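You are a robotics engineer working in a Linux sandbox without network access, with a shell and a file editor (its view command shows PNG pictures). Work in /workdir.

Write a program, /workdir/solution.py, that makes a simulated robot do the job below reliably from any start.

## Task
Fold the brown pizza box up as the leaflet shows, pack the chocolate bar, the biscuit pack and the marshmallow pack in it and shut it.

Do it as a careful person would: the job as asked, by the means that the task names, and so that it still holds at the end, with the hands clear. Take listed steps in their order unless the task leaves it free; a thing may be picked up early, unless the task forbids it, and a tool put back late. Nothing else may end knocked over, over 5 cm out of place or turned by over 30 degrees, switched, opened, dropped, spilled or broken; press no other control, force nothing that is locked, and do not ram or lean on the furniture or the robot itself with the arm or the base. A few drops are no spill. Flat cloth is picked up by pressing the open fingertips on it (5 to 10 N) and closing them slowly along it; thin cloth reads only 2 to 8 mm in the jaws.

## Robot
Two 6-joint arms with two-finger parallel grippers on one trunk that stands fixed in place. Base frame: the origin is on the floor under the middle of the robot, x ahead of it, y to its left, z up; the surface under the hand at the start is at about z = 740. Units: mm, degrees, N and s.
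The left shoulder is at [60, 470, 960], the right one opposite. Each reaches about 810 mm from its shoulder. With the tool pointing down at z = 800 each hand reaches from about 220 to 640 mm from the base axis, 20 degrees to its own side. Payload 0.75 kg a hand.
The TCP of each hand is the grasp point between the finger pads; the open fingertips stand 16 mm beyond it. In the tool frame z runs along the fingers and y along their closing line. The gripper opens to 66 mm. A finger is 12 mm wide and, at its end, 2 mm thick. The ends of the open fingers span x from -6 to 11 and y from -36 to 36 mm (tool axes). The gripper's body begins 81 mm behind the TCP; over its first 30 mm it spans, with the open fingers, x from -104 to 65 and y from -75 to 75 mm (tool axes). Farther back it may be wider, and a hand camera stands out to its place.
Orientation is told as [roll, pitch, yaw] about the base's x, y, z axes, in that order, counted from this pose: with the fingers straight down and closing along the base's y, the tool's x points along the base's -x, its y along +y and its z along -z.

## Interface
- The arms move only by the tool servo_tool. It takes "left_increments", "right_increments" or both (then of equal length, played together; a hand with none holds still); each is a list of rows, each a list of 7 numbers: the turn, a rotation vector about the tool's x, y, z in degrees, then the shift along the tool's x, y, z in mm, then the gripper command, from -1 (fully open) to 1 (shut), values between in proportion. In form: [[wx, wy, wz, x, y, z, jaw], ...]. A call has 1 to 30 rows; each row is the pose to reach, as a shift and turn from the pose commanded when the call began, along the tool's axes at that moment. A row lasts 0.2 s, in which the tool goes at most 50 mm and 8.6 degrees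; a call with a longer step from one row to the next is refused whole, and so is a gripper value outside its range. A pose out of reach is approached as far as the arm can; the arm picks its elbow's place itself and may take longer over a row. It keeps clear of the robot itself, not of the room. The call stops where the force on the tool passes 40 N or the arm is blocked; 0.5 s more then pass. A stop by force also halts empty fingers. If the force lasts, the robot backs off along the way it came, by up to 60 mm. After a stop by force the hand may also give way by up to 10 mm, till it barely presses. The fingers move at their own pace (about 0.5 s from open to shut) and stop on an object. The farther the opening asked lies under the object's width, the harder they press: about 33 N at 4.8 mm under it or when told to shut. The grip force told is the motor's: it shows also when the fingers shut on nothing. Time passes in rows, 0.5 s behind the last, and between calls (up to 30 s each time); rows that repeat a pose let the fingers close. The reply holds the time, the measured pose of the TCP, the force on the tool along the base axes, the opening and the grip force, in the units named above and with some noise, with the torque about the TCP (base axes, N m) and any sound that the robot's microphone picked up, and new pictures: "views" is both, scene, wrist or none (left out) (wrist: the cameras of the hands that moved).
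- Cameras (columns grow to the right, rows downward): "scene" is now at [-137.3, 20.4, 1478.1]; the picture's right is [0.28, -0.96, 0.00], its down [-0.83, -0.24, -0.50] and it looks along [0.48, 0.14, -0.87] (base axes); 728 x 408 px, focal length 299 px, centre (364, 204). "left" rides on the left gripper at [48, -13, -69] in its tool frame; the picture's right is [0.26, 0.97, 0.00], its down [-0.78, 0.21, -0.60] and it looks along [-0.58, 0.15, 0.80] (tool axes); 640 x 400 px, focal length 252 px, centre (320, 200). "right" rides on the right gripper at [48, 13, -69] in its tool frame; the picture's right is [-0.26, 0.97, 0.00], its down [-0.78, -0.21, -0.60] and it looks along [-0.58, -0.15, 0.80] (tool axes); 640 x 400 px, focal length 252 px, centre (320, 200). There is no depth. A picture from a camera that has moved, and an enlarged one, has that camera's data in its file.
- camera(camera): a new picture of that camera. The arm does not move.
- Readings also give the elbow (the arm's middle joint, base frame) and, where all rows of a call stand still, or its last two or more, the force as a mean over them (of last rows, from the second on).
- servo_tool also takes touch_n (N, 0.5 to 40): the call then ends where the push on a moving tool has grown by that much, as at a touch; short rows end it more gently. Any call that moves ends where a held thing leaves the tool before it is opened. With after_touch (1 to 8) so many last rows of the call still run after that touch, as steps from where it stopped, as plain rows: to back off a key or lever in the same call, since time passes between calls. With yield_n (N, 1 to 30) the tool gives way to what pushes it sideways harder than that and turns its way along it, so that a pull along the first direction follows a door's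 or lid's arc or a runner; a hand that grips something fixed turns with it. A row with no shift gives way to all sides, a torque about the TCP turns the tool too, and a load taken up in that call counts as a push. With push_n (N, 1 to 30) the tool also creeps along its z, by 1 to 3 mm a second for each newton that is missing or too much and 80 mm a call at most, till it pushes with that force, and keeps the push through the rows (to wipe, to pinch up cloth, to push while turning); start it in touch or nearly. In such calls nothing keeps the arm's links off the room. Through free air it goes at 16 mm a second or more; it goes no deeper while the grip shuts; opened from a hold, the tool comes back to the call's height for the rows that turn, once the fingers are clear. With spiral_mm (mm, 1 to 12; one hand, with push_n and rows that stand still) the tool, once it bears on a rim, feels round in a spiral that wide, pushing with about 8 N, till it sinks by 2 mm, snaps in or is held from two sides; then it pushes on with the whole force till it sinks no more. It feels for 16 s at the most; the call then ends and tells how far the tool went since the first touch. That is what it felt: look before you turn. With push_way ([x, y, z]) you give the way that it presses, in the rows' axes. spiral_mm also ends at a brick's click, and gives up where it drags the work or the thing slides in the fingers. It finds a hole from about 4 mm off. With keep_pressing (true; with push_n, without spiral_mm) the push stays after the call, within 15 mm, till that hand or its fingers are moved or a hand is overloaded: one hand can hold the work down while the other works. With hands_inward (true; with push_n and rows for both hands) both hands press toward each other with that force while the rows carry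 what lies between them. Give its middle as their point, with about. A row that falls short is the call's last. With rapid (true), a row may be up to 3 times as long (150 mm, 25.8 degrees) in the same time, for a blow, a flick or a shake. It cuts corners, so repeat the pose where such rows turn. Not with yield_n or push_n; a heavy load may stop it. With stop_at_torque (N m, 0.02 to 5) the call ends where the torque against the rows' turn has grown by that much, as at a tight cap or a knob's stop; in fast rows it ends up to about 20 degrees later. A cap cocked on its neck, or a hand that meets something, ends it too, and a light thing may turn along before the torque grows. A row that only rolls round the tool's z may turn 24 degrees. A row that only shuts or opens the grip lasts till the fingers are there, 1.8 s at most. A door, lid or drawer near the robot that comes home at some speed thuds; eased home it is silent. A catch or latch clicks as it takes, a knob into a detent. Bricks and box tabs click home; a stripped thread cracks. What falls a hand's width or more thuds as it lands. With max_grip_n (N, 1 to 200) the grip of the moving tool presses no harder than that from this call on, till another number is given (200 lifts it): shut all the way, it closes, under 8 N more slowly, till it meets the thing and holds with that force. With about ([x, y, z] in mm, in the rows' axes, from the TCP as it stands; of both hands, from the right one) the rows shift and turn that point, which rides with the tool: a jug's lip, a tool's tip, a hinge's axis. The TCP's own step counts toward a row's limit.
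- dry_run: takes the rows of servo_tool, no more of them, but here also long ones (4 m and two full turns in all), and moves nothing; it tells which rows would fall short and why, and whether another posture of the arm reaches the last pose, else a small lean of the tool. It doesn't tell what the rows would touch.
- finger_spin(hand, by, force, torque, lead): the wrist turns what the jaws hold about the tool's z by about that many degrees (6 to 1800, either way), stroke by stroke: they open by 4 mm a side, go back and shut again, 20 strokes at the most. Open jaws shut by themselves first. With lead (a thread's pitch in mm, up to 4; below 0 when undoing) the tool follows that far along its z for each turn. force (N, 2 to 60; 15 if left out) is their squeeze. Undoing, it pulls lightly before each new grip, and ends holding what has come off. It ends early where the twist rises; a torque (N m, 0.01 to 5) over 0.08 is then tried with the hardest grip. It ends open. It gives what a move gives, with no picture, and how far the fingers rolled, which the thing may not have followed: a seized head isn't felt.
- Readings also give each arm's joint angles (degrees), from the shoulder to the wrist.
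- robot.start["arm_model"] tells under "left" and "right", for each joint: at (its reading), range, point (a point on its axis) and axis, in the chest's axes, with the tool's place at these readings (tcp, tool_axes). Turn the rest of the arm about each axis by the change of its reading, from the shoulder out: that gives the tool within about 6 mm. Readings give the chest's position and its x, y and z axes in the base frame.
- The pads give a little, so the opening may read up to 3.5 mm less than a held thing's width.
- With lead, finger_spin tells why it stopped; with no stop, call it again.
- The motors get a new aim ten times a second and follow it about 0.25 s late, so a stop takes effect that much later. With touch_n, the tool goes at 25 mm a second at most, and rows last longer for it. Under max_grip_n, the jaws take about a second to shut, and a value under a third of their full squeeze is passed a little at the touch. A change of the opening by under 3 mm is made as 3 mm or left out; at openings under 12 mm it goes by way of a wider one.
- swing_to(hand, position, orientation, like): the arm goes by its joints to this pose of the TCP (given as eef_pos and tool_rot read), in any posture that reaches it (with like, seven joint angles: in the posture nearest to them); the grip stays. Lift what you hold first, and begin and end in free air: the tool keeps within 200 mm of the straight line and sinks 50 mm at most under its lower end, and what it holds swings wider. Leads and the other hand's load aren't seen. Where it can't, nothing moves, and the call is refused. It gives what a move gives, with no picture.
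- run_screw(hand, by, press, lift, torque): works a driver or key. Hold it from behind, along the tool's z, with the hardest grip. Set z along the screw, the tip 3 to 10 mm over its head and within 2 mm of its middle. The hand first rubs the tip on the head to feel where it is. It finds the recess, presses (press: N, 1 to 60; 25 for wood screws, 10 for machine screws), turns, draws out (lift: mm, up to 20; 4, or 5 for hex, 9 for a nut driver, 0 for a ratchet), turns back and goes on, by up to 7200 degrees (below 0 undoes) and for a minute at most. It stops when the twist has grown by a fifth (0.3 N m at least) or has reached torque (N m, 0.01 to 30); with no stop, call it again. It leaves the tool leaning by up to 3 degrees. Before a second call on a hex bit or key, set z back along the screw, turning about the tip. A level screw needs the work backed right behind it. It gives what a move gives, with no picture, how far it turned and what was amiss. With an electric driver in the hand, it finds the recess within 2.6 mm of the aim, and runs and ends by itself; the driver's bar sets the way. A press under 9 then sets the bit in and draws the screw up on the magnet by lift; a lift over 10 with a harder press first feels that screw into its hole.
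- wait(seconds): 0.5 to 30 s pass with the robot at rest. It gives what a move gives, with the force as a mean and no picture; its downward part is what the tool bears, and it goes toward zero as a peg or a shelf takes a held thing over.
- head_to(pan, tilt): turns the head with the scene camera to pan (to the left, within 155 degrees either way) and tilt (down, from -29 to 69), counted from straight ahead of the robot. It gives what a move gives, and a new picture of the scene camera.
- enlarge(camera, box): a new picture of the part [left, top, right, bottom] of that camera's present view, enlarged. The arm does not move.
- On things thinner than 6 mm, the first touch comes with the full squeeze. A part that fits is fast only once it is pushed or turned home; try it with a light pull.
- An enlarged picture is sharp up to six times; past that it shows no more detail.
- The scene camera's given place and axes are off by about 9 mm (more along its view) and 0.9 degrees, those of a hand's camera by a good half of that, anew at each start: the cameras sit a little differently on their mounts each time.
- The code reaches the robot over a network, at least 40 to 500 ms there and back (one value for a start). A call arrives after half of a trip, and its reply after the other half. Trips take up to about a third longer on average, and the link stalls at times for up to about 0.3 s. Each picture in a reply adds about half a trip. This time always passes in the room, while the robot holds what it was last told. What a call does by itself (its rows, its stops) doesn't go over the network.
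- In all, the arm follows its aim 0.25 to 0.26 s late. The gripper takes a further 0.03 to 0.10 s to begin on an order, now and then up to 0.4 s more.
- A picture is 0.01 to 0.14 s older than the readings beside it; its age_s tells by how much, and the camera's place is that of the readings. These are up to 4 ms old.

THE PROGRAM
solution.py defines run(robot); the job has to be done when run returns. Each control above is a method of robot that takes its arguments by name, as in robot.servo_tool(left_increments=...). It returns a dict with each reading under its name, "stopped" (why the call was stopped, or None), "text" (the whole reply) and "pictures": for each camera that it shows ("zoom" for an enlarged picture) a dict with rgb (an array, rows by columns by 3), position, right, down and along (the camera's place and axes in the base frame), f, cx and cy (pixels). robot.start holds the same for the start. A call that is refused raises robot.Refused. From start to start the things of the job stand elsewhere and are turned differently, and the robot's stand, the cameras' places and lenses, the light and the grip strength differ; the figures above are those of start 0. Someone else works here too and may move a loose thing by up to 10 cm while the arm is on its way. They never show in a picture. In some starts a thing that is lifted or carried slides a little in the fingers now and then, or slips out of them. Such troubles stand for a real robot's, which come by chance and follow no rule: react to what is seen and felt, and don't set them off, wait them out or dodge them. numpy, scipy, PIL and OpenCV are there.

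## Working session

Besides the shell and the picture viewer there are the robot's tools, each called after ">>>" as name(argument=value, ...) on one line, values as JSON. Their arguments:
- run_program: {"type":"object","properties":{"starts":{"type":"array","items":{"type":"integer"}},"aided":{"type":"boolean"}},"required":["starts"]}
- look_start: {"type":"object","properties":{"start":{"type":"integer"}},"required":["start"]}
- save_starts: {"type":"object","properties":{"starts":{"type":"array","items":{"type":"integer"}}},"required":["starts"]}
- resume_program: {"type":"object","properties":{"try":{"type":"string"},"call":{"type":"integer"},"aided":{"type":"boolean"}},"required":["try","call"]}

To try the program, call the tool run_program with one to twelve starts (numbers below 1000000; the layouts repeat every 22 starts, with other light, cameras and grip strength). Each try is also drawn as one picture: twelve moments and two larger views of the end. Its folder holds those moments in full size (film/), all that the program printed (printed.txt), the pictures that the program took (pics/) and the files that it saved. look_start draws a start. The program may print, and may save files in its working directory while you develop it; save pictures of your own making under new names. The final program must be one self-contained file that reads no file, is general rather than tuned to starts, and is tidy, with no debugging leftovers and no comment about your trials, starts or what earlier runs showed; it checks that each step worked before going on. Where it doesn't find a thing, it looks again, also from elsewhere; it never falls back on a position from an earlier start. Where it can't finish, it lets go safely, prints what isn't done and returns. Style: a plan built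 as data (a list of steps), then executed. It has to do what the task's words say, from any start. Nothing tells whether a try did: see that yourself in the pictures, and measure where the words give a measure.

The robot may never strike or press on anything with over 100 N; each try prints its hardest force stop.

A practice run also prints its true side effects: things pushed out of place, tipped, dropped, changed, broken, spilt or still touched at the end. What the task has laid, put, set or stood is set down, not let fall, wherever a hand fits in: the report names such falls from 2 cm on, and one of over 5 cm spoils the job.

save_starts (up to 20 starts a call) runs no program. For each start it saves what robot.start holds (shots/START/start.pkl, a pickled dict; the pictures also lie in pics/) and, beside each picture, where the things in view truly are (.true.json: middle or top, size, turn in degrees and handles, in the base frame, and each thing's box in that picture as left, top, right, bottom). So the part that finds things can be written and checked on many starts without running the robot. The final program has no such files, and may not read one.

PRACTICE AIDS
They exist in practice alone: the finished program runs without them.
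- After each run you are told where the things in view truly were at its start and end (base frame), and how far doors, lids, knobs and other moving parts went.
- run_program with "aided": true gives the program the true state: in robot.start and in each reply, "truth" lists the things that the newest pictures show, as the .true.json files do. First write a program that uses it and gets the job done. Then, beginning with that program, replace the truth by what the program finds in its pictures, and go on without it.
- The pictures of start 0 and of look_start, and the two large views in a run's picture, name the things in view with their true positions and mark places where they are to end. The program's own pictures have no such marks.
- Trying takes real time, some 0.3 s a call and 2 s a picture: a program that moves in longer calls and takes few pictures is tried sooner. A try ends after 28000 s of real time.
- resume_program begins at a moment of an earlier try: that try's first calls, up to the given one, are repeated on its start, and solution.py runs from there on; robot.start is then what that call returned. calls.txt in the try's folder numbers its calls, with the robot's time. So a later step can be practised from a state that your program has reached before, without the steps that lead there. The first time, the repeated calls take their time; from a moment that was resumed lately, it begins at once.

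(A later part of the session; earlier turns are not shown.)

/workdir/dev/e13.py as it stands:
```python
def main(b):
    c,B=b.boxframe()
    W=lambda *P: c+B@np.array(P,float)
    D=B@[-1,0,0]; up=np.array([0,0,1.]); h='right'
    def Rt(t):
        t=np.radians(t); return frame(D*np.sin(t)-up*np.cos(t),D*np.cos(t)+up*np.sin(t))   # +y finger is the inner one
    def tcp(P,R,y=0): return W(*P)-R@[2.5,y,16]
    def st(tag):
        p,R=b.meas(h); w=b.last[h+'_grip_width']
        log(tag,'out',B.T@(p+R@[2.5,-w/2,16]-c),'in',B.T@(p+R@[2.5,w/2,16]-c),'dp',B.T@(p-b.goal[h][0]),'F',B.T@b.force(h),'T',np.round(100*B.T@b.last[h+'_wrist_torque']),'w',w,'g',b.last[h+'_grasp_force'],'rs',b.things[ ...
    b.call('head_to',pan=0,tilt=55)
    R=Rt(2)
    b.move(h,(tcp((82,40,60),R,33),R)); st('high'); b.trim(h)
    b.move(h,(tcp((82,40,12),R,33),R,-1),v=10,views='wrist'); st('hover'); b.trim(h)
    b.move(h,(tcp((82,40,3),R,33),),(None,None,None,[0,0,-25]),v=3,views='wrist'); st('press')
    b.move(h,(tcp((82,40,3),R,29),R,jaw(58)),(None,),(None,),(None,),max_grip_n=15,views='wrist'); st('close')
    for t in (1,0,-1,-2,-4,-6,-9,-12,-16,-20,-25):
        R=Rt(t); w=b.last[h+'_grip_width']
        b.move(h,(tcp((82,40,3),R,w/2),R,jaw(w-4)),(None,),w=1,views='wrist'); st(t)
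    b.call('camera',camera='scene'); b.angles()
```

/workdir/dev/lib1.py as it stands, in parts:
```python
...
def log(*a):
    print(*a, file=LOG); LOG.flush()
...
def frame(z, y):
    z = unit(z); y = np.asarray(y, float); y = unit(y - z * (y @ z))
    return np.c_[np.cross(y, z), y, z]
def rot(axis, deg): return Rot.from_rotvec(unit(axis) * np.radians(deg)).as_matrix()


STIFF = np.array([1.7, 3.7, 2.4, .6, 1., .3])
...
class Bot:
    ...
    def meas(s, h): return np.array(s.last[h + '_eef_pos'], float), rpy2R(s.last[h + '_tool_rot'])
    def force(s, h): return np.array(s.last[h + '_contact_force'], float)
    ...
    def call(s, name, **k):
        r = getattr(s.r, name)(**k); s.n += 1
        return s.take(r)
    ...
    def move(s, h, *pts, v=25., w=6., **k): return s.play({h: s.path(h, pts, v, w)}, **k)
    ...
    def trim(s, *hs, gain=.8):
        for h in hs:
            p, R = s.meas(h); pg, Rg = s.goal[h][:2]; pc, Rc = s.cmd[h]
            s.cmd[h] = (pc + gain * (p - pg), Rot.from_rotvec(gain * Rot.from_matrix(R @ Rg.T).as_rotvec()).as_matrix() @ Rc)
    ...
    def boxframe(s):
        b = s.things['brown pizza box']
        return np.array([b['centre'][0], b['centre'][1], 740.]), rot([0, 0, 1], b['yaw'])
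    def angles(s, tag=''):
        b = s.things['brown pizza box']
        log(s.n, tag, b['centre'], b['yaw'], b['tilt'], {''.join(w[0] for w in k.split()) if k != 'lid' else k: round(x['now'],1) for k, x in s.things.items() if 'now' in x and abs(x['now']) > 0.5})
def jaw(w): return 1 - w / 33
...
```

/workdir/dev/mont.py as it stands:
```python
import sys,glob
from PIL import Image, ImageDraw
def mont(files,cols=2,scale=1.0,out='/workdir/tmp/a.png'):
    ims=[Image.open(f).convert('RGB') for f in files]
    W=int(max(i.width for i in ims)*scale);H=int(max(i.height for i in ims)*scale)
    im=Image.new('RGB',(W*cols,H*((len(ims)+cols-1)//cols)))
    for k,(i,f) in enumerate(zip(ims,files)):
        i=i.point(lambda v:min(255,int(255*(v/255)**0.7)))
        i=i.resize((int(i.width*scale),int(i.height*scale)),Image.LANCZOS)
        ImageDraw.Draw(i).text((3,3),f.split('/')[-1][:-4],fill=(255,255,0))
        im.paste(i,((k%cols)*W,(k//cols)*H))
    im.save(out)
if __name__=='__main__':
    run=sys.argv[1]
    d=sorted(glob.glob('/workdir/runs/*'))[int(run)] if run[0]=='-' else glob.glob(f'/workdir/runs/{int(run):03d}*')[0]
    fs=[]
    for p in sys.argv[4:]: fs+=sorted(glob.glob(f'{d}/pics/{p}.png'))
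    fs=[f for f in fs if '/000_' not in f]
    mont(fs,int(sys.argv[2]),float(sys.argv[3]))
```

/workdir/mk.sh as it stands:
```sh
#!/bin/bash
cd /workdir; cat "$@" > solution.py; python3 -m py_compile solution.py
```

>>> run_program(starts=[3], aided=true)

```text
start 3: the program ran to its end; ended at 30 s after 17 calls; force stops 1, the hardest at 43 N; side effects: none; picture: runs/021_start3/film.png
truly, at the start (base frame, mm): brown pizza box middle [472.0, -42.0, 741.0], turned -180.0 degrees; chocolate bar middle [362.0, 315.0, 748.0], turned -61.0 degrees; brown pizza box inside top [472.0, -44.0, 743.0], turned -180.0 degrees; biscuit pack middle [511.0, 312.0, 751.0], turned -92.0 degrees; marshmallow pack middle [621.0, 256.0, 751.0], turned 51.0 degrees; brown pizza box right side middle [355.0, -43.0, 741.0], turned to 0.0 degrees (shut 90.0, open 0.0); brown pizza box right back ear middle [356.0, -165.0, 741.0], turned to 0.0 degrees (shut 90.0, open 0.0); brown pizza box back wall middle [473.0, -165.0, 741.0], turned to -0.0 degrees (shut 90.0, open 0.0); brown pizza box right front ear middle [354.0, 79.0, 741.0], turned to -0.0 degrees (shut 90.0, open 0.0); brown pizza box right lid wing middle [367.0, -286.0, 741.0], turned to 0.0 degrees (shut 90.0, open 0.0); brown pizza box front wall middle [471.0, 80.0, 741.0], turned to -0.0 degrees (shut 90.0, open 0.0); brown pizza box inner wall middle [471.0, 137.0, 741.0], turned to 0.0 degrees (shut 90.0, open 0.0); brown pizza box wall top middle [471.0, 109.0, 741.0], turned to -0.0 degrees (shut 90.0, open 0.0); brown pizza box lid middle [474.0, -282.0, 741.0], turned to -0.0 degrees (shut 90.0, open 0.0); brown pizza box left side middle [589.0, -41.0, 741.0], turned to 0.0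 degrees (shut 90.0, open 0.0); brown pizza box left back ear middle [590.0, -163.0, 741.0], turned to 0.0 degrees (shut 90.0, open 0.0)
truly, at the end (base frame, mm): brown pizza box middle [474.0, -42.0, 742.0], turned -180.0 degrees; chocolate bar middle [362.0, 315.0, 748.0], turned -61.0 degrees; brown pizza box inside top [474.0, -44.0, 743.0], turned -180.0 degrees; biscuit pack middle [511.0, 312.0, 751.0], turned -92.0 degrees; marshmallow pack middle [621.0, 256.0, 751.0], turned 51.0 degrees; brown pizza box right side middle [356.0, -43.0, 742.0], turned to 0.0 degrees (shut 90.0, open 0.0); brown pizza box right back ear middle [357.0, -164.0, 742.0], turned to 0.0 degrees (shut 90.0, open 0.0); brown pizza box back wall middle [474.0, -164.0, 741.0], turned to -0.0 degrees (shut 90.0, open 0.0); brown pizza box right front ear middle [356.0, 80.0, 742.0], turned to 0.0 degrees (shut 90.0, open 0.0); brown pizza box front wall middle [473.0, 80.0, 742.0], turned to 0.0 degrees (shut 90.0, open 0.0); brown pizza box right lid wing middle [368.0, -285.0, 742.0], turned to 0.0 degrees (shut 90.0, open 0.0); brown pizza box left side middle [591.0, -41.0, 742.0], turned to 0.0 degrees (shut 90.0, open 0.0); brown pizza box wall top middle [473.0, 109.0, 742.0], turned to 0.0 degrees (shut 90.0, open 0.0); brown pizza box lid middle [475.0, -281.0, 741.0], turned to 0.0 degrees (shut 90.0, open 0.0); brown pizza box left back ear middle [591.0, -163.0, 742.0], turned to 0.0 degrees (shut 90.0, open 0.0); brown pizza box inner wall middle [473.0, 138.0, 742.0], turned to 0.0 degrees (shut 90.0, open 0.0)
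truly, parts that move: brown pizza box right side turns from 90 (shut) to 0 (open) degrees: 0 at the start, 0 to 0 on the way, 0 at the end; brown pizza box right back ear turns from 90 (shut) to 0 (open) degrees: 0 at the start, 0 to 0 on the way, 0 at the end; brown pizza box back wall turns from 90 (shut) to 0 (open) degrees: -0 at the start, -0 to -0 on the way, -0 at the end; brown pizza box right front ear turns from 90 (shut) to 0 (open) degrees: -0 at the start, -0 to -0 on the way, 0 at the end; brown pizza box right lid wing turns from 90 (shut) to 0 (open) degrees: 0 at the start, 0 to 0 on the way, 0 at the end; brown pizza box front wall turns from 90 (shut) to 0 (open) degrees: -0 at the start, -0 to -0 on the way, 0 at the end; brown pizza box inner wall turns from 90 (shut) to 0 (open) degrees: 0 at the start, 0 to 0 on the way, 0 at the end; brown pizza box wall top turns from 90 (shut) to 0 (open) degrees: -0 at the start, -0 to -0 on the way, 0 at the end
```

```bash
cd /workdir && cat $(ls -d runs/* | tail -1)/log.txt; python3 dev/mont.py -1 4 0.6 '*right'
```

```text
high out [147.7  38.4  60.3] in [81.8 38.2 62.6] dp [-0.2 -1.6  2.6] F [0.2 0.1 2.2] T [ 7. -9.  3.] w 65.9 g 0.0 rs 0.0
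hover out [147.4  40.1  10. ] in [81.6 40.3 12.4] dp [-0.4  0.2  0.4] F [-0.1 -0.5  1.6] T [ 16. -16.  -4.] w 65.9 g 0.1 rs 0.0
   STOP 4 stopped in row 7 (right hand): the force on the tool passed its limit at 43 N (the readings are from after the
press out [147.4  40.2   1.6] in [81.6 40.4  4.2] dp [0. 0. 0.] F [ 1.  -0.2  3.1] T [-6. 26.  0.] w 65.8 g 0.0 rs 0.0
close out [139.1  38.9   2.4] in [81.1 39.2  4.6] dp [-0.8 -0.9  1.5] F [3.7 4.8 2.2] T [-15.   2.  -1.] w 58.0 g 0.5 rs -0.0
1 out [137.5  39.    2.5] in [83.5 39.   3.7] dp [-0.5 -1.   0.6] F [3.6 3.2 1.6] T [-8. 13.  0.] w 54.0 g 0.1 rs -0.0
0 out [133.1  39.    3.6] in [83.1 38.9  3.8] dp [-0.8 -1.   0.7] F [4.6 4.9 1.8] T [-10.  10.  -1.] w 50.0 g 0.0 rs -0.0
-1 out [130.5  39.    4.3] in [84.4 38.8  3.7] dp [ 0.5 -1.1  0.6] F [3.2 3.6 1.1] T [-13.  14.   1.] w 46.1 g 0.0 rs 0.0
-2 out [125.   39.4   5.5] in [83.  39.2  4.3] dp [-1.  -0.6  1.1] F [3.6 5.1 1.7] T [-10.  13.   2.] w 42.0 g 0.1 rs 0.0
-4 out [120.9  39.2   6.5] in [83.1 39.2  4.2] dp [-0.8 -0.7  0.9] F [4.3 5.3 1.3] T [-6. 15.  3.] w 37.9 g 0.0 rs 0.0
-6 out [117.4  39.1   7.1] in [83.5 39.   3.8] dp [-0.3 -0.9  0.5] F [4.9 4.3 1.3] T [-11.  19.   0.] w 34.0 g 0.1 rs 0.0
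-9 out [113.2  39.2   9.3] in [83.6 39.1  4.7] dp [-0.4 -0.8  1.3] F [4.4 5.4 2. ] T [-12.  16.  -3.] w 30.0 g 0.0 rs 0.0
-12 out [108.3  39.6   9.2] in [82.9 39.6  4. ] dp [-0.9 -0.4  0.5] F [4.9 4.2 1. ] T [-8. 14. -1.] w 26.0 g 0.1 rs 0.0
-16 out [104.5  38.7  10.4] in [83.3 38.5  4.4] dp [-0.6 -1.4  0.8] F [5.3 5.  0.9] T [-8. 18. -2.] w 22.0 g 0.1 rs 0.0
-20 out [99.9 38.5 10.9] in [82.9 38.5  4.8] dp [-0.9 -1.5  1.1] F [5.5 4.2 1.1] T [-2. 11. -1.] w 18.1 g 0.2 rs 0.0
-25 out [96.  38.9 10.3] in [83.3 38.8  4.5] dp [-0.5 -1.1  0.6] F [6.9 5.9 2.9] T [-6. 17. -2.] w 14.0 g 0.1 rs 0.0
17  [474.0, -42.0, 742.0] -180.0 0 {}
```

```bash
cd /workdir && python3 - <<'E'
s=open('dev/e13.py').read()
s=s.replace("""    b.move(h,(tcp((82,40,3),R,33),),(None,None,None,[0,0,-25]),v=3,views='wrist'); st('press')
""","""    b.move(h,(tcp((82,40,4),R,33),),v=3); st('touch')
    for f in (3,6,9,12,15,18):
        b.move(h,(None,None,None,[0,0,-f]),(None,)); st(('F',f))
        if b.force(h)[2]>22: break
""")
open('dev/e13.py','w').write(s)
E
./mk.sh dev/lib1.py dev/e13.py && python3 dev/fake.py 3
```

```text
start 3 calls 23
```

>>> run_program(starts=[3], aided=true)

```text
start 3: the program ran to its end; ended at 34 s after 21 calls; force stops 0; side effects: treat box is still touched; picture: runs/022_start3/film.png
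truly, at the start (base frame, mm): brown pizza box middle [472.0, -42.0, 741.0], turned -180.0 degrees; chocolate bar middle [362.0, 315.0, 748.0], turned -61.0 degrees; brown pizza box inside top [472.0, -44.0, 743.0], turned -180.0 degrees; biscuit pack middle [511.0, 312.0, 751.0], turned -92.0 degrees; marshmallow pack middle [621.0, 256.0, 751.0], turned 51.0 degrees; brown pizza box right side middle [355.0, -43.0, 741.0], turned to 0.0 degrees (shut 90.0, open 0.0); brown pizza box right back ear middle [356.0, -165.0, 741.0], turned to 0.0 degrees (shut 90.0, open 0.0); brown pizza box back wall middle [473.0, -165.0, 741.0], turned to -0.0 degrees (shut 90.0, open 0.0); brown pizza box right front ear middle [354.0, 79.0, 741.0], turned to -0.0 degrees (shut 90.0, open 0.0); brown pizza box right lid wing middle [367.0, -286.0, 741.0], turned to 0.0 degrees (shut 90.0, open 0.0); brown pizza box front wall middle [471.0, 80.0, 741.0], turned to -0.0 degrees (shut 90.0, open 0.0); brown pizza box inner wall middle [471.0, 137.0, 741.0], turned to 0.0 degrees (shut 90.0, open 0.0); brown pizza box wall top middle [471.0, 109.0, 741.0], turned to -0.0 degrees (shut 90.0, open 0.0); brown pizza box lid middle [474.0, -282.0, 741.0], turned to -0.0 degrees (shut 90.0, open 0.0); brown pizza box left side middle [589.0, -41.0, 741.0], turned to 0.0 degrees (shut 90.0, open 0.0); brown pizza box left back ear middle [590.0, -163.0, 741.0], turned to 0.0 degrees (shut 90.0, open 0.0)
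truly, at the end (base frame, mm): brown pizza box middle [470.0, -42.0, 741.0], turned -180.0 degrees; chocolate bar middle [362.0, 315.0, 748.0], turned -61.0 degrees; brown pizza box inside top [470.0, -44.0, 743.0], turned -180.0 degrees; biscuit pack middle [511.0, 312.0, 751.0], turned -92.0 degrees; marshmallow pack middle [621.0, 256.0, 751.0], turned 51.0 degrees; brown pizza box right side middle [353.0, -43.0, 742.0], turned to 0.4 degrees (shut 90.0, open 0.0); brown pizza box right back ear middle [354.0, -165.0, 742.0], turned to 0.0 degrees (shut 90.0, open 0.0); brown pizza box back wall middle [471.0, -164.0, 742.0], turned to 0.0 degrees (shut 90.0, open 0.0); brown pizza box right front ear middle [352.0, 80.0, 742.0], turned to 0.0 degrees (shut 90.0, open 0.0); brown pizza box front wall middle [469.0, 80.0, 742.0], turned to 0.0 degrees (shut 90.0, open 0.0); brown pizza box right lid wing middle [365.0, -285.0, 742.0], turned to 0.0 degrees (shut 90.0, open 0.0); brown pizza box lid middle [472.0, -281.0, 742.0], turned to -0.0 degrees (shut 90.0, open 0.0); brown pizza box left side middle [588.0, -41.0, 742.0], turned to 0.0 degrees (shut 90.0, open 0.0); brown pizza box wall top middle [469.0, 109.0, 742.0], turned to 0.0 degrees (shut 90.0, open 0.0); brown pizza box left back ear middle [588.0, -163.0, 742.0], turned to 0.0 degrees (shut 90.0, open 0.0); brown pizza box inner wall middle [469.0, 138.0, 742.0], turned to 0.0 degrees (shut 90.0, open 0.0)
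truly, parts that move: brown pizza box right side turns from 90 (shut) to 0 (open) degrees: 0 at the start, 0 to 16.1 on the way, 0.4 at the end; brown pizza box right back ear turns from 90 (shut) to 0 (open) degrees: 0 at the start, 0 to 0 on the way, 0 at the end; brown pizza box back wall turns from 90 (shut) to 0 (open) degrees: -0 at the start, -0 to -0 on the way, 0 at the end; brown pizza box right front ear turns from 90 (shut) to 0 (open) degrees: -0 at the start, -0 to -0 on the way, 0 at the end; brown pizza box right lid wing turns from 90 (shut) to 0 (open) degrees: 0 at the start, 0 to 0 on the way, 0 at the end; brown pizza box front wall turns from 90 (shut) to 0 (open) degrees: -0 at the start, -0 to -0 on the way, 0 at the end; brown pizza box inner wall turns from 90 (shut) to 0 (open) degrees: 0 at the start, 0 to 0 on the way, 0 at the end; brown pizza box wall top turns from 90 (shut) to 0 (open) degrees: -0 at the start, -0 to -0 on the way, 0 at the end
```

```bash
cd /workdir && cat $(ls -d runs/* | tail -1)/log.txt; python3 dev/mont.py -1 4 0.6 '*right'
```

```text
high out [147.7  38.4  60.3] in [81.8 38.2 62.6] dp [-0.2 -1.6  2.6] F [0.2 0.1 2.2] T [ 7. -9.  3.] w 65.9 g 0.0 rs 0.0
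hover out [147.4  40.1  10. ] in [81.6 40.3 12.4] dp [-0.4  0.2  0.4] F [-0.1 -0.5  1.6] T [ 16. -16.  -4.] w 65.9 g 0.1 rs 0.0
touch out [147.5  40.2   1.7] in [81.7 40.4  4.3] dp [-0.3  0.3  0.2] F [ 0.2 -1.6  4.3] T [13. -5. -1.] w 65.9 g 0.0 rs 0.0
('F', 3) out [147.2  40.2   1.5] in [81.5 40.4  4.1] dp [-0.5  0.3 -0. ] F [-2.3 -2.6 12.1] T [14. 28. -8.] w 65.7 g 0.1 rs 0.0
('F', 6) out [147.1  40.1   1.4] in [81.5 40.4  4.2] dp [-0.5  0.3 -0. ] F [-0.1 -1.3 16.7] T [ 20.  42. -10.] w 65.7 g 0.0 rs 0.0
('F', 9) out [147.5  40.3   1.5] in [81.6 40.5  4.1] dp [-0.3  0.4 -0. ] F [ 1.2  1.1 16.5] T [-11.  68.  -3.] w 65.9 g 0.0 rs 0.0
('F', 12) out [147.3  40.3   1.3] in [81.6 40.3  4.1] dp [-0.4  0.4 -0.1] F [-1.5 -2.1 23.6] T [24. 73. -7.] w 65.8 g 0.0 rs 0.0
close out [142.1  40.9   1.5] in [81.6 40.7  3.7] dp [0.9 0.8 0.6] F [ 4.9  4.9 23.3] T [ 3. 76. -4.] w 60.5 g 6.3 rs 0.1
1 out [141.6  41.    2.5] in [81.6 40.8  3.7] dp [-0.6  0.9  0.6] F [ 4.4  5.6 22.5] T [ 3. 80.  3.] w 60.1 g 7.3 rs 0.7
0 out [141.8  40.6   2.9] in [81.7 40.4  3.5] dp [-0.2  0.5  0.2] F [ 4.1  4.6 20.8] T [ 2. 78.  4.] w 60.1 g 7.3 rs 1.3
-1 out [141.5  40.7   4. ] in [81.6 40.5  3.4] dp [-0.4  0.5  0.2] F [ 4.4  5.2 21. ] T [ 1. 80. -7.] w 59.9 g 7.0 rs 2.6
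-2 out [141.4  41.1   5.2] in [81.5 40.9  3.4] dp [-0.4  1.   0.3] F [ 6.1  6.2 21.1] T [ 1. 82.  0.] w 59.9 g 6.3 rs 4.1
-4 out [140.8  41.2   7.2] in [81.3 41.1  3.3] dp [-0.8  1.2  0.1] F [ 3.9  5.1 21.5] T [ 6. 83.  1.] w 59.6 g 6.5 rs 6.6
-6 out [140.6  41.3   9.1] in [81.3 41.3  3.2] dp [-0.6  1.3  0.1] F [ 5.2  5.6 21.3] T [ 0. 89. -5.] w 59.6 g 6.2 rs 8.8
-9 out [140.   41.6  11.7] in [81.3 41.6  3. ] dp [-0.6  1.5 -0.3] F [ 5.   6.4 21.3] T [ 2. 92. -1.] w 59.4 g 5.6 rs 12.0
-12 out [139.   41.6  14.9] in [81.1 41.9  2.8] dp [-0.9  1.6 -0.3] F [ 6.2  6.8 20.6] T [  3.  93. -11.] w 59.2 g 5.6 rs 16.1
-16 out [133.6  42.2  16.9] in [81.7 42.3  2.3] dp [-2.7  2.2 -1.5] F [ 3.8  5.5 19.6] T [-5. 51. -4.] w 53.9 g 0.0 rs 0.4
-20 out [127.8  42.4  18.4] in [82.4 42.6  2.1] dp [-2.2  2.5 -2. ] F [ 5.   6.3 21.4] T [ 0. 48. -6.] w 48.2 g 0.1 rs 0.4
-25 out [120.9  42.6  19. ] in [83.2 43.   1.5] dp [-1.8  2.7 -2.9] F [ 6.9  7.4 20.9] T [ -7.  36. -10.] w 41.6 g 0.1 rs 0.4
21  [470.0, -42.0, 741.0] -180.0 0 {}
```

```bash
cd /workdir
sed -i 's/^STIFF = .*/STIFF = np.array([3.2, 7., 4.6, 1.1, 1.9, .6])/' dev/lib1.py
python3 - <<'E'
s=open('dev/e13.py').read()
a=s.index("    b.call('head_to'")
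s=s[:a]+'''    b.call('head_to',pan=0,tilt=55)
    lean=rot(D,0)
    R=Rt(2.5)
    b.move(h,(tcp((82,40,60),R,33),R)); b.trim(h)
    b.move(h,(tcp((82,40,12),R,33),R,-1),v=10); b.trim(h)
    b.move(h,(tcp((82,40,4),R,33),),(None,None,None,[0,0,-22]),v=3); st('press')
    b.move(h,(tcp((82,40,4),R,30),R,1),(None,),(None,),(None,),max_grip_n=12,views='wrist'); st('close')
    for t in (-2,-6,-12,-18,-24,-30,-36,-42):
        R=Rt(t); w=b.last[h+'_grip_width']
        b.move(h,(tcp((82,40,4),R,w/2),R),(None,),w=1,views='wrist'); st(t)
    b.move(h,(tcp((82,40,4),R,33),R,-1),(None,),(None,),views='wrist'); st('open')
    R=Rt(0)
    b.move(h,(tcp((82,40,4),R,33),R),w=3,views='wrist'); st('back')
    for w,t in ((56,0),(50,-3),(44,-9),(38,-15),(30,-18),(22,-18),(14,-18),(8,-18)):
        R=Rt(t)
        b.move(h,(tcp((82,40,4),R,w/2),R,jaw(w)),(None,),(None,),w=2,max_grip_n=200,views='wrist'); st((w,t))
    b.move(h,(tcp((82,40,4),R,25),R,jaw(50)),(None,),(None,),views='both'); st('open')
    b.call('wait',seconds=20); b.call('camera',camera='scene'); b.angles()
'''
open('dev/e14.py','w').write(s)
E
./mk.sh dev/lib1.py dev/e14.py && python3 dev/fake.py 3
```

```text
4 rows: call 13 right ['q2'] p[376.2 -88.8 760.4] D594 q[ 41.  73.   0.  34.  26. 107. 132.]
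3 rows: call 14 right ['q2'] p[376.2 -88.7 761.1] D594 q[ 41.  72.   0.  34.  26. 107. 132.]
start 3 calls 26
```

```bash
cd /workdir && sed -i 's/(82,40,/(82,60,/g; s/-36,-42)/-37)/' dev/e14.py && ./mk.sh dev/lib1.py dev/e14.py && python3 dev/fake.py 3
```

```text
start 3 calls 25
```

>>> run_program(starts=[3], aided=true)

```text
start 3: the program ran to its end; ended at 69 s after 25 calls; force stops 0; side effects: treat box is still touched; picture: runs/023_start3/film.png
truly, at the start (base frame, mm): brown pizza box middle [472.0, -42.0, 741.0], turned -180.0 degrees; chocolate bar middle [362.0, 315.0, 748.0], turned -61.0 degrees; brown pizza box inside top [472.0, -44.0, 743.0], turned -180.0 degrees; biscuit pack middle [511.0, 312.0, 751.0], turned -92.0 degrees; marshmallow pack middle [621.0, 256.0, 751.0], turned 51.0 degrees; brown pizza box right side middle [355.0, -43.0, 741.0], turned to 0.0 degrees (shut 90.0, open 0.0); brown pizza box right back ear middle [356.0, -165.0, 741.0], turned to 0.0 degrees (shut 90.0, open 0.0); brown pizza box back wall middle [473.0, -165.0, 741.0], turned to -0.0 degrees (shut 90.0, open 0.0); brown pizza box right front ear middle [354.0, 79.0, 741.0], turned to -0.0 degrees (shut 90.0, open 0.0); brown pizza box right lid wing middle [367.0, -286.0, 741.0], turned to 0.0 degrees (shut 90.0, open 0.0); brown pizza box front wall middle [471.0, 80.0, 741.0], turned to -0.0 degrees (shut 90.0, open 0.0); brown pizza box inner wall middle [471.0, 137.0, 741.0], turned to 0.0 degrees (shut 90.0, open 0.0); brown pizza box wall top middle [471.0, 109.0, 741.0], turned to -0.0 degrees (shut 90.0, open 0.0); brown pizza box lid middle [474.0, -282.0, 741.0], turned to -0.0 degrees (shut 90.0, open 0.0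); brown pizza box left side middle [589.0, -41.0, 741.0], turned to 0.0 degrees (shut 90.0, open 0.0); brown pizza box left back ear middle [590.0, -163.0, 741.0], turned to 0.0 degrees (shut 90.0, open 0.0)
truly, at the end (base frame, mm): brown pizza box middle [472.0, -32.0, 742.0], turned -178.0 degrees; chocolate bar middle [362.0, 315.0, 748.0], turned -61.0 degrees; brown pizza box inside top [472.0, -34.0, 743.0], turned -178.0 degrees; biscuit pack middle [511.0, 312.0, 751.0], turned -92.0 degrees; marshmallow pack middle [621.0, 256.0, 751.0], turned 51.0 degrees; brown pizza box right back ear middle [360.0, -159.0, 742.0], turned to 0.0 degrees (shut 90.0, open 0.0); brown pizza box right side middle [355.0, -37.0, 742.0], turned to 0.4 degrees (shut 90.0, open 0.0); brown pizza box back wall middle [477.0, -154.0, 741.0], turned to 0.0 degrees (shut 90.0, open 0.0); brown pizza box right lid wing middle [375.0, -279.0, 742.0], turned to 0.0 degrees (shut 90.0, open 0.0); brown pizza box right front ear middle [350.0, 85.0, 742.0], turned to -0.0 degrees (shut 90.0, open 0.0); brown pizza box lid middle [482.0, -271.0, 742.0], turned to -0.0 degrees (shut 90.0, open 0.0); brown pizza box front wall middle [467.0, 90.0, 742.0], turned to 0.0 degrees (shut 90.0, open 0.0); brown pizza box left side middle [589.0, -27.0, 742.0], turned to 0.0 degrees (shut 90.0, open 0.0); brown pizza box wall top middle [465.0, 119.0, 742.0], turned to -0.0 degrees (shut 90.0, open 0.0); brown pizza box inner wall middle [464.0, 147.0, 742.0], turned to -0.0 degrees (shut 90.0, open 0.0); brown pizza box left lid wing middle [589.0, -270.0, 742.0], turned to 0.0 degrees (shut 90.0, open 0.0)
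truly, parts that move: brown pizza box right side turns from 90 (shut) to 0 (open) degrees: 0 at the start, 0 to 5.4 on the way, 0.4 at the end; brown pizza box right back ear turns from 90 (shut) to 0 (open) degrees: 0 at the start, 0 to 0 on the way, 0 at the end; brown pizza box back wall turns from 90 (shut) to 0 (open) degrees: -0 at the start, -0 to 0.1 on the way, 0 at the end; brown pizza box right front ear turns from 90 (shut) to 0 (open) degrees: -0 at the start, -0 to -0 on the way, -0 at the end; brown pizza box right lid wing turns from 90 (shut) to 0 (open) degrees: 0 at the start, 0 to 0 on the way, 0 at the end; brown pizza box front wall turns from 90 (shut) to 0 (open) degrees: -0 at the start, -0 to -0 on the way, 0 at the end; brown pizza box inner wall turns from 90 (shut) to 0 (open) degrees: 0 at the start, 0 to 0 on the way, -0 at the end; brown pizza box wall top turns from 90 (shut) to 0 (open) degrees: -0 at the start, -0 to -0 on the way, -0 at the end
```

```bash
cd /workdir && cat $(ls -d runs/* | tail -1)/log.txt; python3 dev/mont.py -1 5 0.5 '*right'
```

```text
press out [148.8  61.2   0.7] in [83.2 61.3  3.7] dp [ 1.   1.2 -0.3] F [ 3.4  2.3 23.2] T [14. 54. -8.] w 65.7 g 0.1 rs 0.0
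close out [141.7  61.3   1.1] in [83.3 61.5  3.7] dp [ 0.5  1.3 -0.3] F [ 5.3  6.1 21.1] T [ -8.  65. -13.] w 58.5 g 11.2 rs 0.1
-2 out [141.   61.9   5.4] in [82.8 62.2  3.5] dp [ 0.7  1.9 -0.5] F [ 5.6  7.4 21.6] T [  1.  82. -10.] w 58.2 g 10.5 rs 5.4
-6 out [117.8  62.9   5.9] in [86.4 63.   2.9] dp [-8.7  3.  -2.7] F [-5.  -0.9 14.1] T [11. 19.  2.] w 31.5 g 1.7 rs 0.4
-12 out [96.9 65.7  1.7] in [96.9 65.7  1.7] dp [-0.6  5.5 -5.5] F [ 6.   7.8 18.4] T [-13.   5.  -3.] w 0.0 g 7.9 rs 0.4
-18 out [90.1 59.5  1. ] in [90.1 59.5  1. ] dp [ 7.7 -0.8 -3.1] F [11.3  9.2 23.5] T [-9. -8.  6.] w 0.0 g 7.9 rs 0.4
-24 out [90.  59.7  0.6] in [90.  59.7  0.6] dp [ 7.7 -0.6 -3.5] F [11.7 10.4 22.8] T [-8. -9.  4.] w 0.0 g 8.5 rs 0.4
-30 out [89.1 58.5  0.3] in [89.1 58.5  0.3] dp [ 6.9 -1.8 -3.8] F [10.4  8.7 22.3] T [ -4. -11.   5.] w 0.0 g 8.6 rs 0.4
-37 out [89.1 58.3 -0.4] in [89.1 58.3 -0.4] dp [ 7.1 -2.  -4.3] F [-1.3 -2.7 18.8] T [ 11. -35.  17.] w 0.0 g 8.4 rs 0.4
open out [140.1  59.2  38.7] in [88.6 58.9  1.2] dp [ 6.2 -1.1 -3.7] F [-3.  -2.9 11.9] T [  4. -11.  -2.] w 63.7 g 0.1 rs 0.4
back out [154.8  57.2   2.9] in [88.9 56.   3.8] dp [ 7.  -3.3 -0.7] F [-3.6 -7.1  9.1] T [ 4. 22.  2.] w 65.9 g 0.0 rs 0.4
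(56, 0) out [146.4  58.4   2.9] in [91.7 57.5  3.5] dp [ 9.2 -2.1 -0.8] F [ 8.1  4.4 21.5] T [ 8. 54. -4.] w 54.7 g 0.0 rs 0.4
(50, -3) out [140.   58.6   5.9] in [91.9 58.1  3.5] dp [ 9.  -1.7 -0.6] F [ 9.5  7.5 22.5] T [ -4.  51. -11.] w 48.2 g 0.1 rs 0.4
(44, -9) out [133.2  59.1   9. ] in [91.4 58.9  2.6] dp [ 8.7 -1.1 -1.6] F [ 7.8  6.9 22.1] T [ 1. 45. -5.] w 42.3 g 0.0 rs 0.4
(38, -15) out [126.3  59.5  11.4] in [91.4 59.4  2.2] dp [ 8.6 -0.7 -2.1] F [ 8.7  6.8 21.4] T [ -3.  33. -12.] w 36.1 g 0.1 rs 0.4
(30, -18) out [118.1  60.   10.2] in [92.1 59.8  1.9] dp [ 8.9 -0.3 -2.6] F [10.1  8.2 22.1] T [-9. 22. -7.] w 27.3 g 0.1 rs 0.4
(22, -18) out [111.4  60.    7.9] in [92.8 59.8  1.8] dp [ 9.6 -0.3 -2.5] F [ 9.6  8.2 22. ] T [-7.  6. -9.] w 19.5 g 0.1 rs 0.4
(14, -18) out [103.5  59.9   4.9] in [93.1 59.8  1.5] dp [ 9.6 -0.3 -3. ] F [ 9.   7.2 21.5] T [-8. -1. -5.] w 10.9 g 0.1 rs 0.4
(8, -18) out [102.3  59.4   4.8] in [92.2 59.3  1.5] dp [11.3 -0.9 -2.1] F [ 9.8  6.6 22.2] T [-11. -20.  -8.] w 10.6 g 0.1 rs 0.4
open out [130.5  58.6  16.3] in [82.9 57.5  2.2] dp [ 1.3 -1.9 -2.3] F [-7.2 -7.9  9.6] T [-4.  8. 10.] w 49.6 g 0.1 rs 0.4
25  [472.0, -32.0, 742.0] -178.0 0 {}
```

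View /workdir/tmp/a.png

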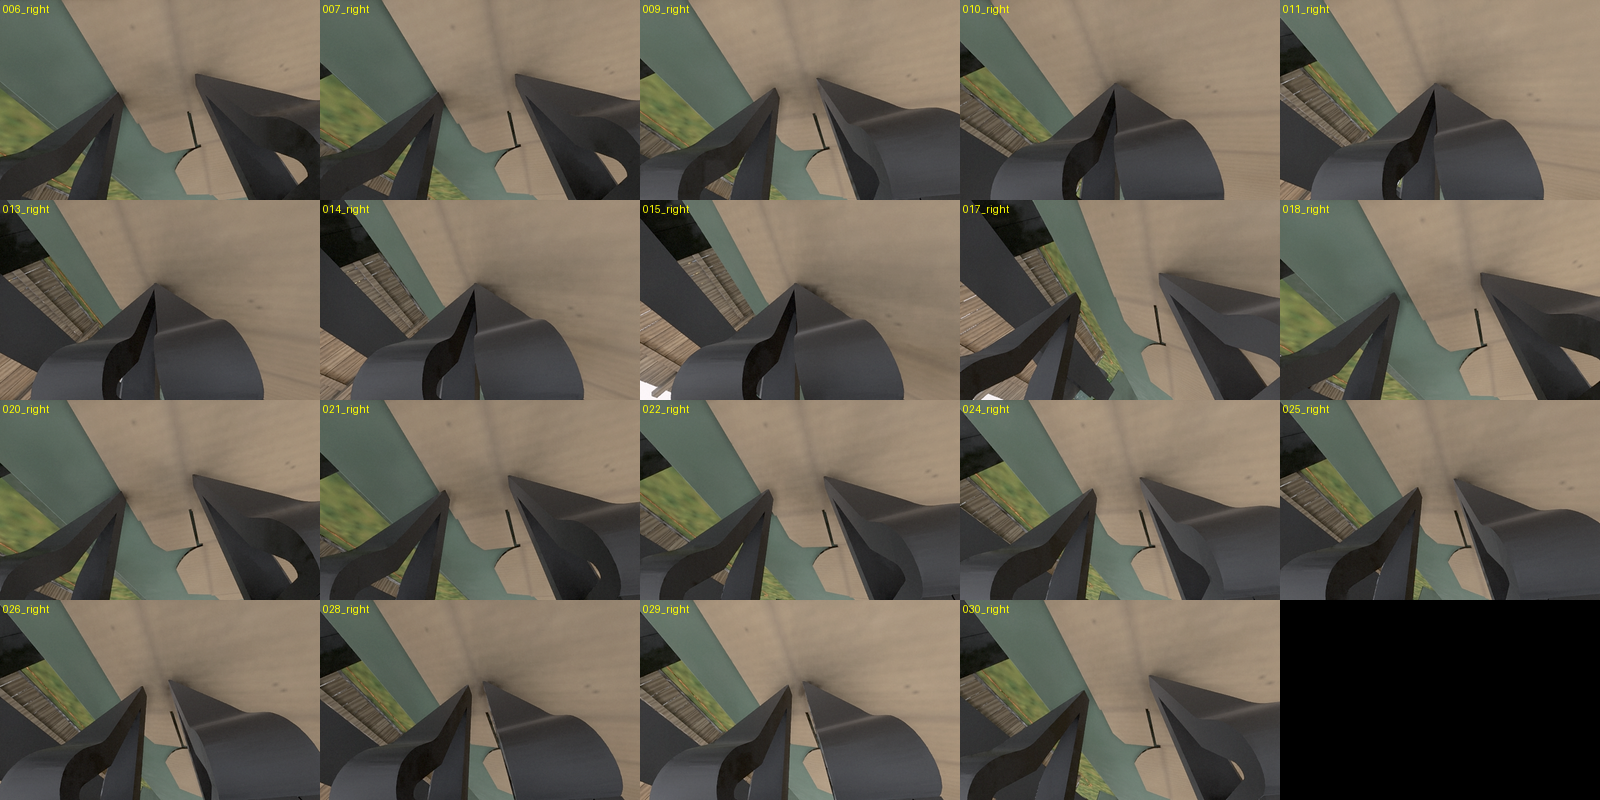

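```bash
cd /workdir && cat > dev/e14.py <<'E'
def main(b):
    h='right'; up=np.array([0,0,1.])
    b.call('head_to',pan=0,tilt=55)
    for g in (6,4.5,8):
        c,B=b.boxframe(); D=B@[-1,0,0]
        W=lambda *P: c+B@np.array(P,float)
        def Rt(t):
            t=np.radians(t); return frame(D*np.sin(t)-up*np.cos(t),D*np.cos(t)+up*np.sin(t))   # +y finger is the inner one
        def tcp(P,R,y=0): return W(*P)-R@[2.5,y,16]
        def st(tag):
            p,R=b.meas(h); w=b.last[h+'_grip_width']
            log(tag,'out',B.T@(p+R@[2.5,-w/2,16]-c),'in',B.T@(p+R@[2.5,w/2,16]-c),'F',B.T@b.force(h),'T',np.round(100*B.T@b.last[h+'_wrist_torque']),'w',w,'g',b.last[h+'_grasp_force'],'rs',b.things['right side']['now'])
            return w
        R=Rt(2.5)
        b.move(h,(tcp((82,60,60),R,33),R,-1,[0,0,0])); b.trim(h)
        b.move(h,(tcp((82,60,12),R,33),R,-1),v=10); b.trim(h)
        b.move(h,(tcp((82,60,4),R,33),),(None,None,None,[0,0,-18]),v=3); st('press')
        b.move(h,(tcp((82,60,4),R,30),R,1),(None,),(None,),(None,),max_grip_n=g,views='wrist'); st('close')
        for t in (-2,-6,-12,-18,-24,-30,-37):
            R=Rt(t); w=b.last[h+'_grip_width']
            b.move(h,(tcp((82,60,4),R,w/2),R),(None,),w=1,views='wrist')
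            if st(t)<w-8: break
        w=b.last[h+'_grip_width']
        b.move(h,(tcp((82,60,4),R,33),R,-1),(None,),(None,),views='wrist'); st('open')
        if b.things['right side']['now']>10: break
        b.move(h,(tcp((82,60,30),R,33),R,-1,[0,0,0]),views='both')
    else: return
    R=Rt(0)
    b.move(h,(tcp((82,60,4),R,33),R),w=3,views='wrist'); st('back')
    for w,t in ((56,0),(50,-3),(44,-9),(38,-15),(30,-18),(22,-18),(14,-18),(8,-18)):
        R=Rt(t)
        b.move(h,(tcp((82,60,4),R,w/2),R,jaw(w)),(None,),(None,),w=2,max_grip_n=200,views='wrist'); st((w,t))
    b.move(h,(tcp((82,60,4),R,25),R,jaw(50)),(None,),(None,),views='both'); st('open')
    b.call('wait',seconds=20); b.call('camera',camera='scene'); b.angles()
E
./mk.sh dev/lib1.py dev/e14.py && python3 dev/fake.py 3
```

```text
start 3 calls 40
```

>>> run_program(starts=[3], aided=true)

```text
start 3: the program ran to its end; ended at 50 s after 26 calls; force stops 0; side effects: none; picture: runs/024_start3/film.png
truly, at the start (base frame, mm): brown pizza box middle [472.0, -42.0, 741.0], turned -180.0 degrees; chocolate bar middle [362.0, 315.0, 748.0], turned -61.0 degrees; brown pizza box inside top [472.0, -44.0, 743.0], turned -180.0 degrees; biscuit pack middle [511.0, 312.0, 751.0], turned -92.0 degrees; marshmallow pack middle [621.0, 256.0, 751.0], turned 51.0 degrees; brown pizza box right side middle [355.0, -43.0, 741.0], turned to 0.0 degrees (shut 90.0, open 0.0); brown pizza box right back ear middle [356.0, -165.0, 741.0], turned to 0.0 degrees (shut 90.0, open 0.0); brown pizza box back wall middle [473.0, -165.0, 741.0], turned to -0.0 degrees (shut 90.0, open 0.0); brown pizza box right front ear middle [354.0, 79.0, 741.0], turned to -0.0 degrees (shut 90.0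, open 0.0); brown pizza box right lid wing middle [367.0, -286.0, 741.0], turned to 0.0 degrees (shut 90.0, open 0.0); brown pizza box front wall middle [471.0, 80.0, 741.0], turned to -0.0 degrees (shut 90.0, open 0.0); brown pizza box inner wall middle [471.0, 137.0, 741.0], turned to 0.0 degrees (shut 90.0, open 0.0); brown pizza box wall top middle [471.0, 109.0, 741.0], turned to -0.0 degrees (shut 90.0, open 0.0); brown pizza box lid middle [474.0, -282.0, 741.0], turned to -0.0 degrees (shut 90.0, open 0.0); brown pizza box left side middle [589.0, -41.0, 741.0], turned to 0.0 degrees (shut 90.0, open 0.0); brown pizza box left back ear middle [590.0, -163.0, 741.0], turned to 0.0 degrees (shut 90.0, open 0.0)
truly, at the end (base frame, mm): brown pizza box middle [471.0, -38.0, 742.0], turned -179.0 degrees; chocolate bar middle [362.0, 315.0, 748.0], turned -61.0 degrees; brown pizza box inside top [471.0, -39.0, 743.0], turned -179.0 degrees; biscuit pack middle [511.0, 312.0, 751.0], turned -92.0 degrees; marshmallow pack middle [621.0, 256.0, 751.0], turned 51.0 degrees; brown pizza box right back ear middle [356.0, -161.0, 742.0], turned to 0.1 degrees (shut 90.0, open 0.0); brown pizza box right side middle [354.0, -40.0, 742.0], turned to 0.1 degrees (shut 90.0, open 0.0); brown pizza box back wall middle [473.0, -160.0, 742.0], turned to 0.0 degrees (shut 90.0, open 0.0); brown pizza box right lid wing middle [368.0, -282.0, 742.0], turned to 0.0 degrees (shut 90.0, open 0.0); brown pizza box right front ear middle [352.0, 83.0, 742.0], turned to 0.0 degrees (shut 90.0, open 0.0); brown pizza box lid middle [475.0, -277.0, 742.0], turned to -0.0 degrees (shut 90.0, open 0.0); brown pizza box front wall middle [469.0, 85.0, 742.0], turned to 0.1 degrees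 (shut 90.0, open 0.0); brown pizza box left side middle [588.0, -35.0, 742.0], turned to 0.0 degrees (shut 90.0, open 0.0); brown pizza box wall top middle [468.0, 114.0, 742.0], turned to -0.0 degrees (shut 90.0, open 0.0); brown pizza box inner wall middle [468.0, 142.0, 742.0], turned to -0.0 degrees (shut 90.0, open 0.0); brown pizza box left lid wing middle [582.0, -278.0, 742.0], turned to 0.0 degrees (shut 90.0, open 0.0)
truly, parts that move: brown pizza box right side turns from 90 (shut) to 0 (open) degrees: 0 at the start, 0 to 11.3 on the way, 0.1 at the end; brown pizza box right back ear turns from 90 (shut) to 0 (open) degrees: 0 at the start, 0 to 0.1 on the way, 0.1 at the end; brown pizza box back wall turns from 90 (shut) to 0 (open) degrees: -0 at the start, -0 to -0 on the way, 0 at the end; brown pizza box right front ear turns from 90 (shut) to 0 (open) degrees: -0 at the start, -0 to -0 on the way, 0 at the end; brown pizza box right lid wing turns from 90 (shut) to 0 (open) degrees: 0 at the start, 0 to 0 on the way, 0 at the end; brown pizza box front wall turns from 90 (shut) to 0 (open) degrees: -0 at the start, -0 to 0.1 on the way, 0.1 at the end; brown pizza box inner wall turns from 90 (shut) to 0 (open) degrees: 0 at the start, 0 to 0 on the way, -0 at the end; brown pizza box wall top turns from 90 (shut) to 0 (open) degrees: -0 at the start, -0 to -0 on the way, -0 at the end
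```

```bash
cd /workdir && cat $(ls -d runs/* | tail -1)/log.txt
```

```text
press out [148.8  61.3   1. ] in [83.1 61.4  3.6] F [ 2.7  2.1 22.1] T [15. 57. -8.] w 65.7 g 0.1 rs 0.0
close out [141.7  61.4   1.2] in [83.1 61.5  3.6] F [ 4.5  5.5 18.9] T [  0.  46. -15.] w 58.7 g 4.6 rs 0.0
-2 out [129.   62.4   4.8] in [83.2 62.5  3.4] F [-1.4  1.9 14.7] T [11. 33. -1.] w 45.8 g 0.4 rs 0.9
open out [146.5  60.6   5.9] in [80.6 60.1  3.8] F [-6.3 -6.7  5.9] T [13. 23. 10.] w 65.9 g 0.7 rs 0.9
press out [149.1  61.    1. ] in [84.  61.1  3.8] F [ 3.4  2.2 21.3] T [ 6. 61. -9.] w 65.2 g 0.0 rs 0.9
close out [142.4  61.2   1.5] in [83.8 61.4  3.9] F [ 5.6  4.9 19.3] T [ 6. 46. -8.] w 58.7 g 9.4 rs 1.1
-2 out [142.   61.5   5.8] in [83.3 61.7  3.6] F [ 7.1  7.3 20. ] T [ 5. 78. -5.] w 58.7 g 4.4 rs 6.4
-6 out [141.1  61.6   9.5] in [83.3 62.   3.1] F [ 7.7  7.9 20.2] T [  4.  83. -14.] w 58.2 g 4.2 rs 11.3
-12 out [123.9  63.2  10.4] in [85.5 63.3  2.4] F [-1.   0.6 10.6] T [-4. 26. -2.] w 39.3 g 1.1 rs 0.0
open out [145.1  59.4  16.4] in [81.1 59.5  2.8] F [-5.4 -6.1  7.9] T [10. 13.  3.] w 65.4 g 0.1 rs 0.0
press out [147.2  60.9   0.6] in [81.6 61.2  4. ] F [ 1.9  1.2 19.4] T [ 5. 55. -8.] w 65.7 g 0.0 rs 0.0
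close out [143.   60.8   0.8] in [81.9 61.1  3.6] F [ 5.3  5.9 18. ] T [-4. 71. -7.] w 61.2 g 6.4 rs 0.4
-2 out [142.7  61.4   5.3] in [81.7 61.7  3.5] F [ 4.1  5.4 18.8] T [  6.  72. -11.] w 61.0 g 7.0 rs 5.8
-6 out [142.   61.7   9.5] in [81.5 62.2  3.2] F [ 5.4  6.9 19.1] T [  1.  85. -11.] w 60.8 g 6.3 rs 11.0
-12 out [126.2  63.6  10.9] in [85.4 63.7  2.7] F [ 0.1  1.7 10.6] T [-18.  38.   1.] w 41.6 g 0.6 rs 0.1
open out [146.2  59.9  16.2] in [81.8 59.7  3.1] F [-4.2 -4.   6.7] T [-3. 29. -1.] w 65.7 g 0.0 rs 0.1
```

```bash
cd /workdir
python3 - <<'E'
s=open('dev/e14.py').read()
s=s.replace("for g in (6,4.5,8):","for g,u in ((10,7),(15,7),(200,2),(200,3)):")
s=s.replace("""        b.move(h,(tcp((82,60,4),R,30),R,1),(None,),(None,),(None,),max_grip_n=g,views='wrist'); st('close')
""","""        b.move(h,(tcp((82,60,4),R,30),R,jaw(57)),(None,),(None,),(None,),max_grip_n=8); w=st('feel')
        b.move(h,(tcp((82,60,4),R,33),R,-1),(None,),(None,)); st('reopen')
        b.move(h,(tcp((82,60,4),R,w/2),R,jaw(w-u)),(None,),(None,),(None,),max_grip_n=g); st(('close',g,u))
        b.call('wait',seconds=1); st('wait')
""")
s=s.replace("for t in (-2,-6,-12,-18,-24,-30,-37):","for t in (-2,-6,-9,-12,-15,-18,-24,-30,-37):").replace("if st(t)<w-8: break","if st(t)<w-8 or b.things['right side']['now']<2: break")
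open('dev/e14.py','w').write(s)
E
./mk.sh dev/lib1.py dev/e14.py && python3 dev/fake.py 3
```

```text
start 3 calls 41
```

>>> run_program(starts=[3], aided=true)

```text
start 3: the program ran to its end; ended at 165 s after 77 calls; force stops 0; side effects: treat box is still touched; picture: runs/025_start3/film.png
truly, at the start (base frame, mm): brown pizza box middle [472.0, -42.0, 741.0], turned -180.0 degrees; chocolate bar middle [362.0, 315.0, 748.0], turned -61.0 degrees; brown pizza box inside top [472.0, -44.0, 743.0], turned -180.0 degrees; biscuit pack middle [511.0, 312.0, 751.0], turned -92.0 degrees; marshmallow pack middle [621.0, 256.0, 751.0], turned 51.0 degrees; brown pizza box right side middle [355.0, -43.0, 741.0], turned to 0.0 degrees (shut 90.0, open 0.0); brown pizza box right back ear middle [356.0, -165.0, 741.0], turned to 0.0 degrees (shut 90.0, open 0.0); brown pizza box back wall middle [473.0, -165.0, 741.0], turned to -0.0 degrees (shut 90.0, open 0.0); brown pizza box right front ear middle [354.0, 79.0, 741.0], turned to -0.0 degrees (shut 90.0, open 0.0); brown pizza box right lid wing middle [367.0, -286.0, 741.0], turned to 0.0 degrees (shut 90.0, open 0.0); brown pizza box front wall middle [471.0, 80.0, 741.0], turned to -0.0 degrees (shut 90.0, open 0.0); brown pizza box inner wall middle [471.0, 137.0, 741.0], turned to 0.0 degrees (shut 90.0, open 0.0); brown pizza box wall top middle [471.0, 109.0, 741.0], turned to -0.0 degrees (shut 90.0, open 0.0); brown pizza box lid middle [474.0, -282.0, 741.0], turned to -0.0 degrees (shut 90.0, open 0.0); brown pizza box left side middle [589.0, -41.0, 741.0], turned to 0.0 degrees (shut 90.0, open 0.0); brown pizza box left back ear middle [590.0, -163.0, 741.0],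 turned to 0.0 degrees (shut 90.0, open 0.0)
truly, at the end (base frame, mm): brown pizza box middle [487.0, -36.0, 742.0], turned -179.0 degrees; chocolate bar middle [362.0, 315.0, 748.0], turned -61.0 degrees; brown pizza box inside top [487.0, -38.0, 743.0], turned -179.0 degrees; biscuit pack middle [511.0, 312.0, 751.0], turned -92.0 degrees; marshmallow pack middle [621.0, 256.0, 751.0], turned 51.0 degrees; brown pizza box right back ear middle [372.0, -159.0, 746.0], turned to 0.0 degrees (shut 90.0, open 0.0); brown pizza box right side middle [371.0, -37.0, 746.0], turned to 11.0 degrees (shut 90.0, open 0.0); brown pizza box back wall middle [489.0, -158.0, 741.0], turned to 0.0 degrees (shut 90.0, open 0.0); brown pizza box right lid wing middle [383.0, -280.0, 742.0], turned to 0.0 degrees (shut 90.0, open 0.0); brown pizza box right front ear middle [370.0, 86.0, 746.0], turned to -0.0 degrees (shut 90.0, open 0.0); brown pizza box lid middle [490.0, -275.0, 742.0], turned to -0.0 degrees (shut 90.0, open 0.0); brown pizza box front wall middle [486.0, 86.0, 742.0], turned to -0.0 degrees (shut 90.0, open 0.0); brown pizza box left side middle [605.0, -35.0, 742.0], turned to 0.1 degrees (shut 90.0, open 0.0); brown pizza box wall top middle [486.0, 115.0, 742.0], turned to -0.0 degrees (shut 90.0, open 0.0); brown pizza box inner wall middle [486.0, 144.0, 742.0], turned to -0.0 degrees (shut 90.0, open 0.0); brown pizza box left lid wing middle [597.0, -278.0, 742.0], turned to 0.0 degrees (shut 90.0, open 0.0)
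truly, parts that move: brown pizza box right side turns from 90 (shut) to 0 (open) degrees: 0 at the start, 0 to 28.7 on the way, 11 at the end; brown pizza box right back ear turns from 90 (shut) to 0 (open) degrees: 0 at the start, 0 to 0 on the way, 0 at the end; brown pizza box back wall turns from 90 (shut) to 0 (open) degrees: -0 at the start, -0 to -0 on the way, 0 at the end; brown pizza box right front ear turns from 90 (shut) to 0 (open) degrees: -0 at the start, -0 to -0 on the way, -0 at the end; brown pizza box right lid wing turns from 90 (shut) to 0 (open) degrees: 0 at the start, 0 to 0 on the way, 0 at the end; brown pizza box front wall turns from 90 (shut) to 0 (open) degrees: -0 at the start, -0 to -0 on the way, -0 at the end; brown pizza box inner wall turns from 90 (shut) to 0 (open) degrees: 0 at the start, 0 to 0 on the way, -0 at the end; brown pizza box wall top turns from 90 (shut) to 0 (open) degrees: -0 at the start, -0 to -0 on the way, -0 at the end
```

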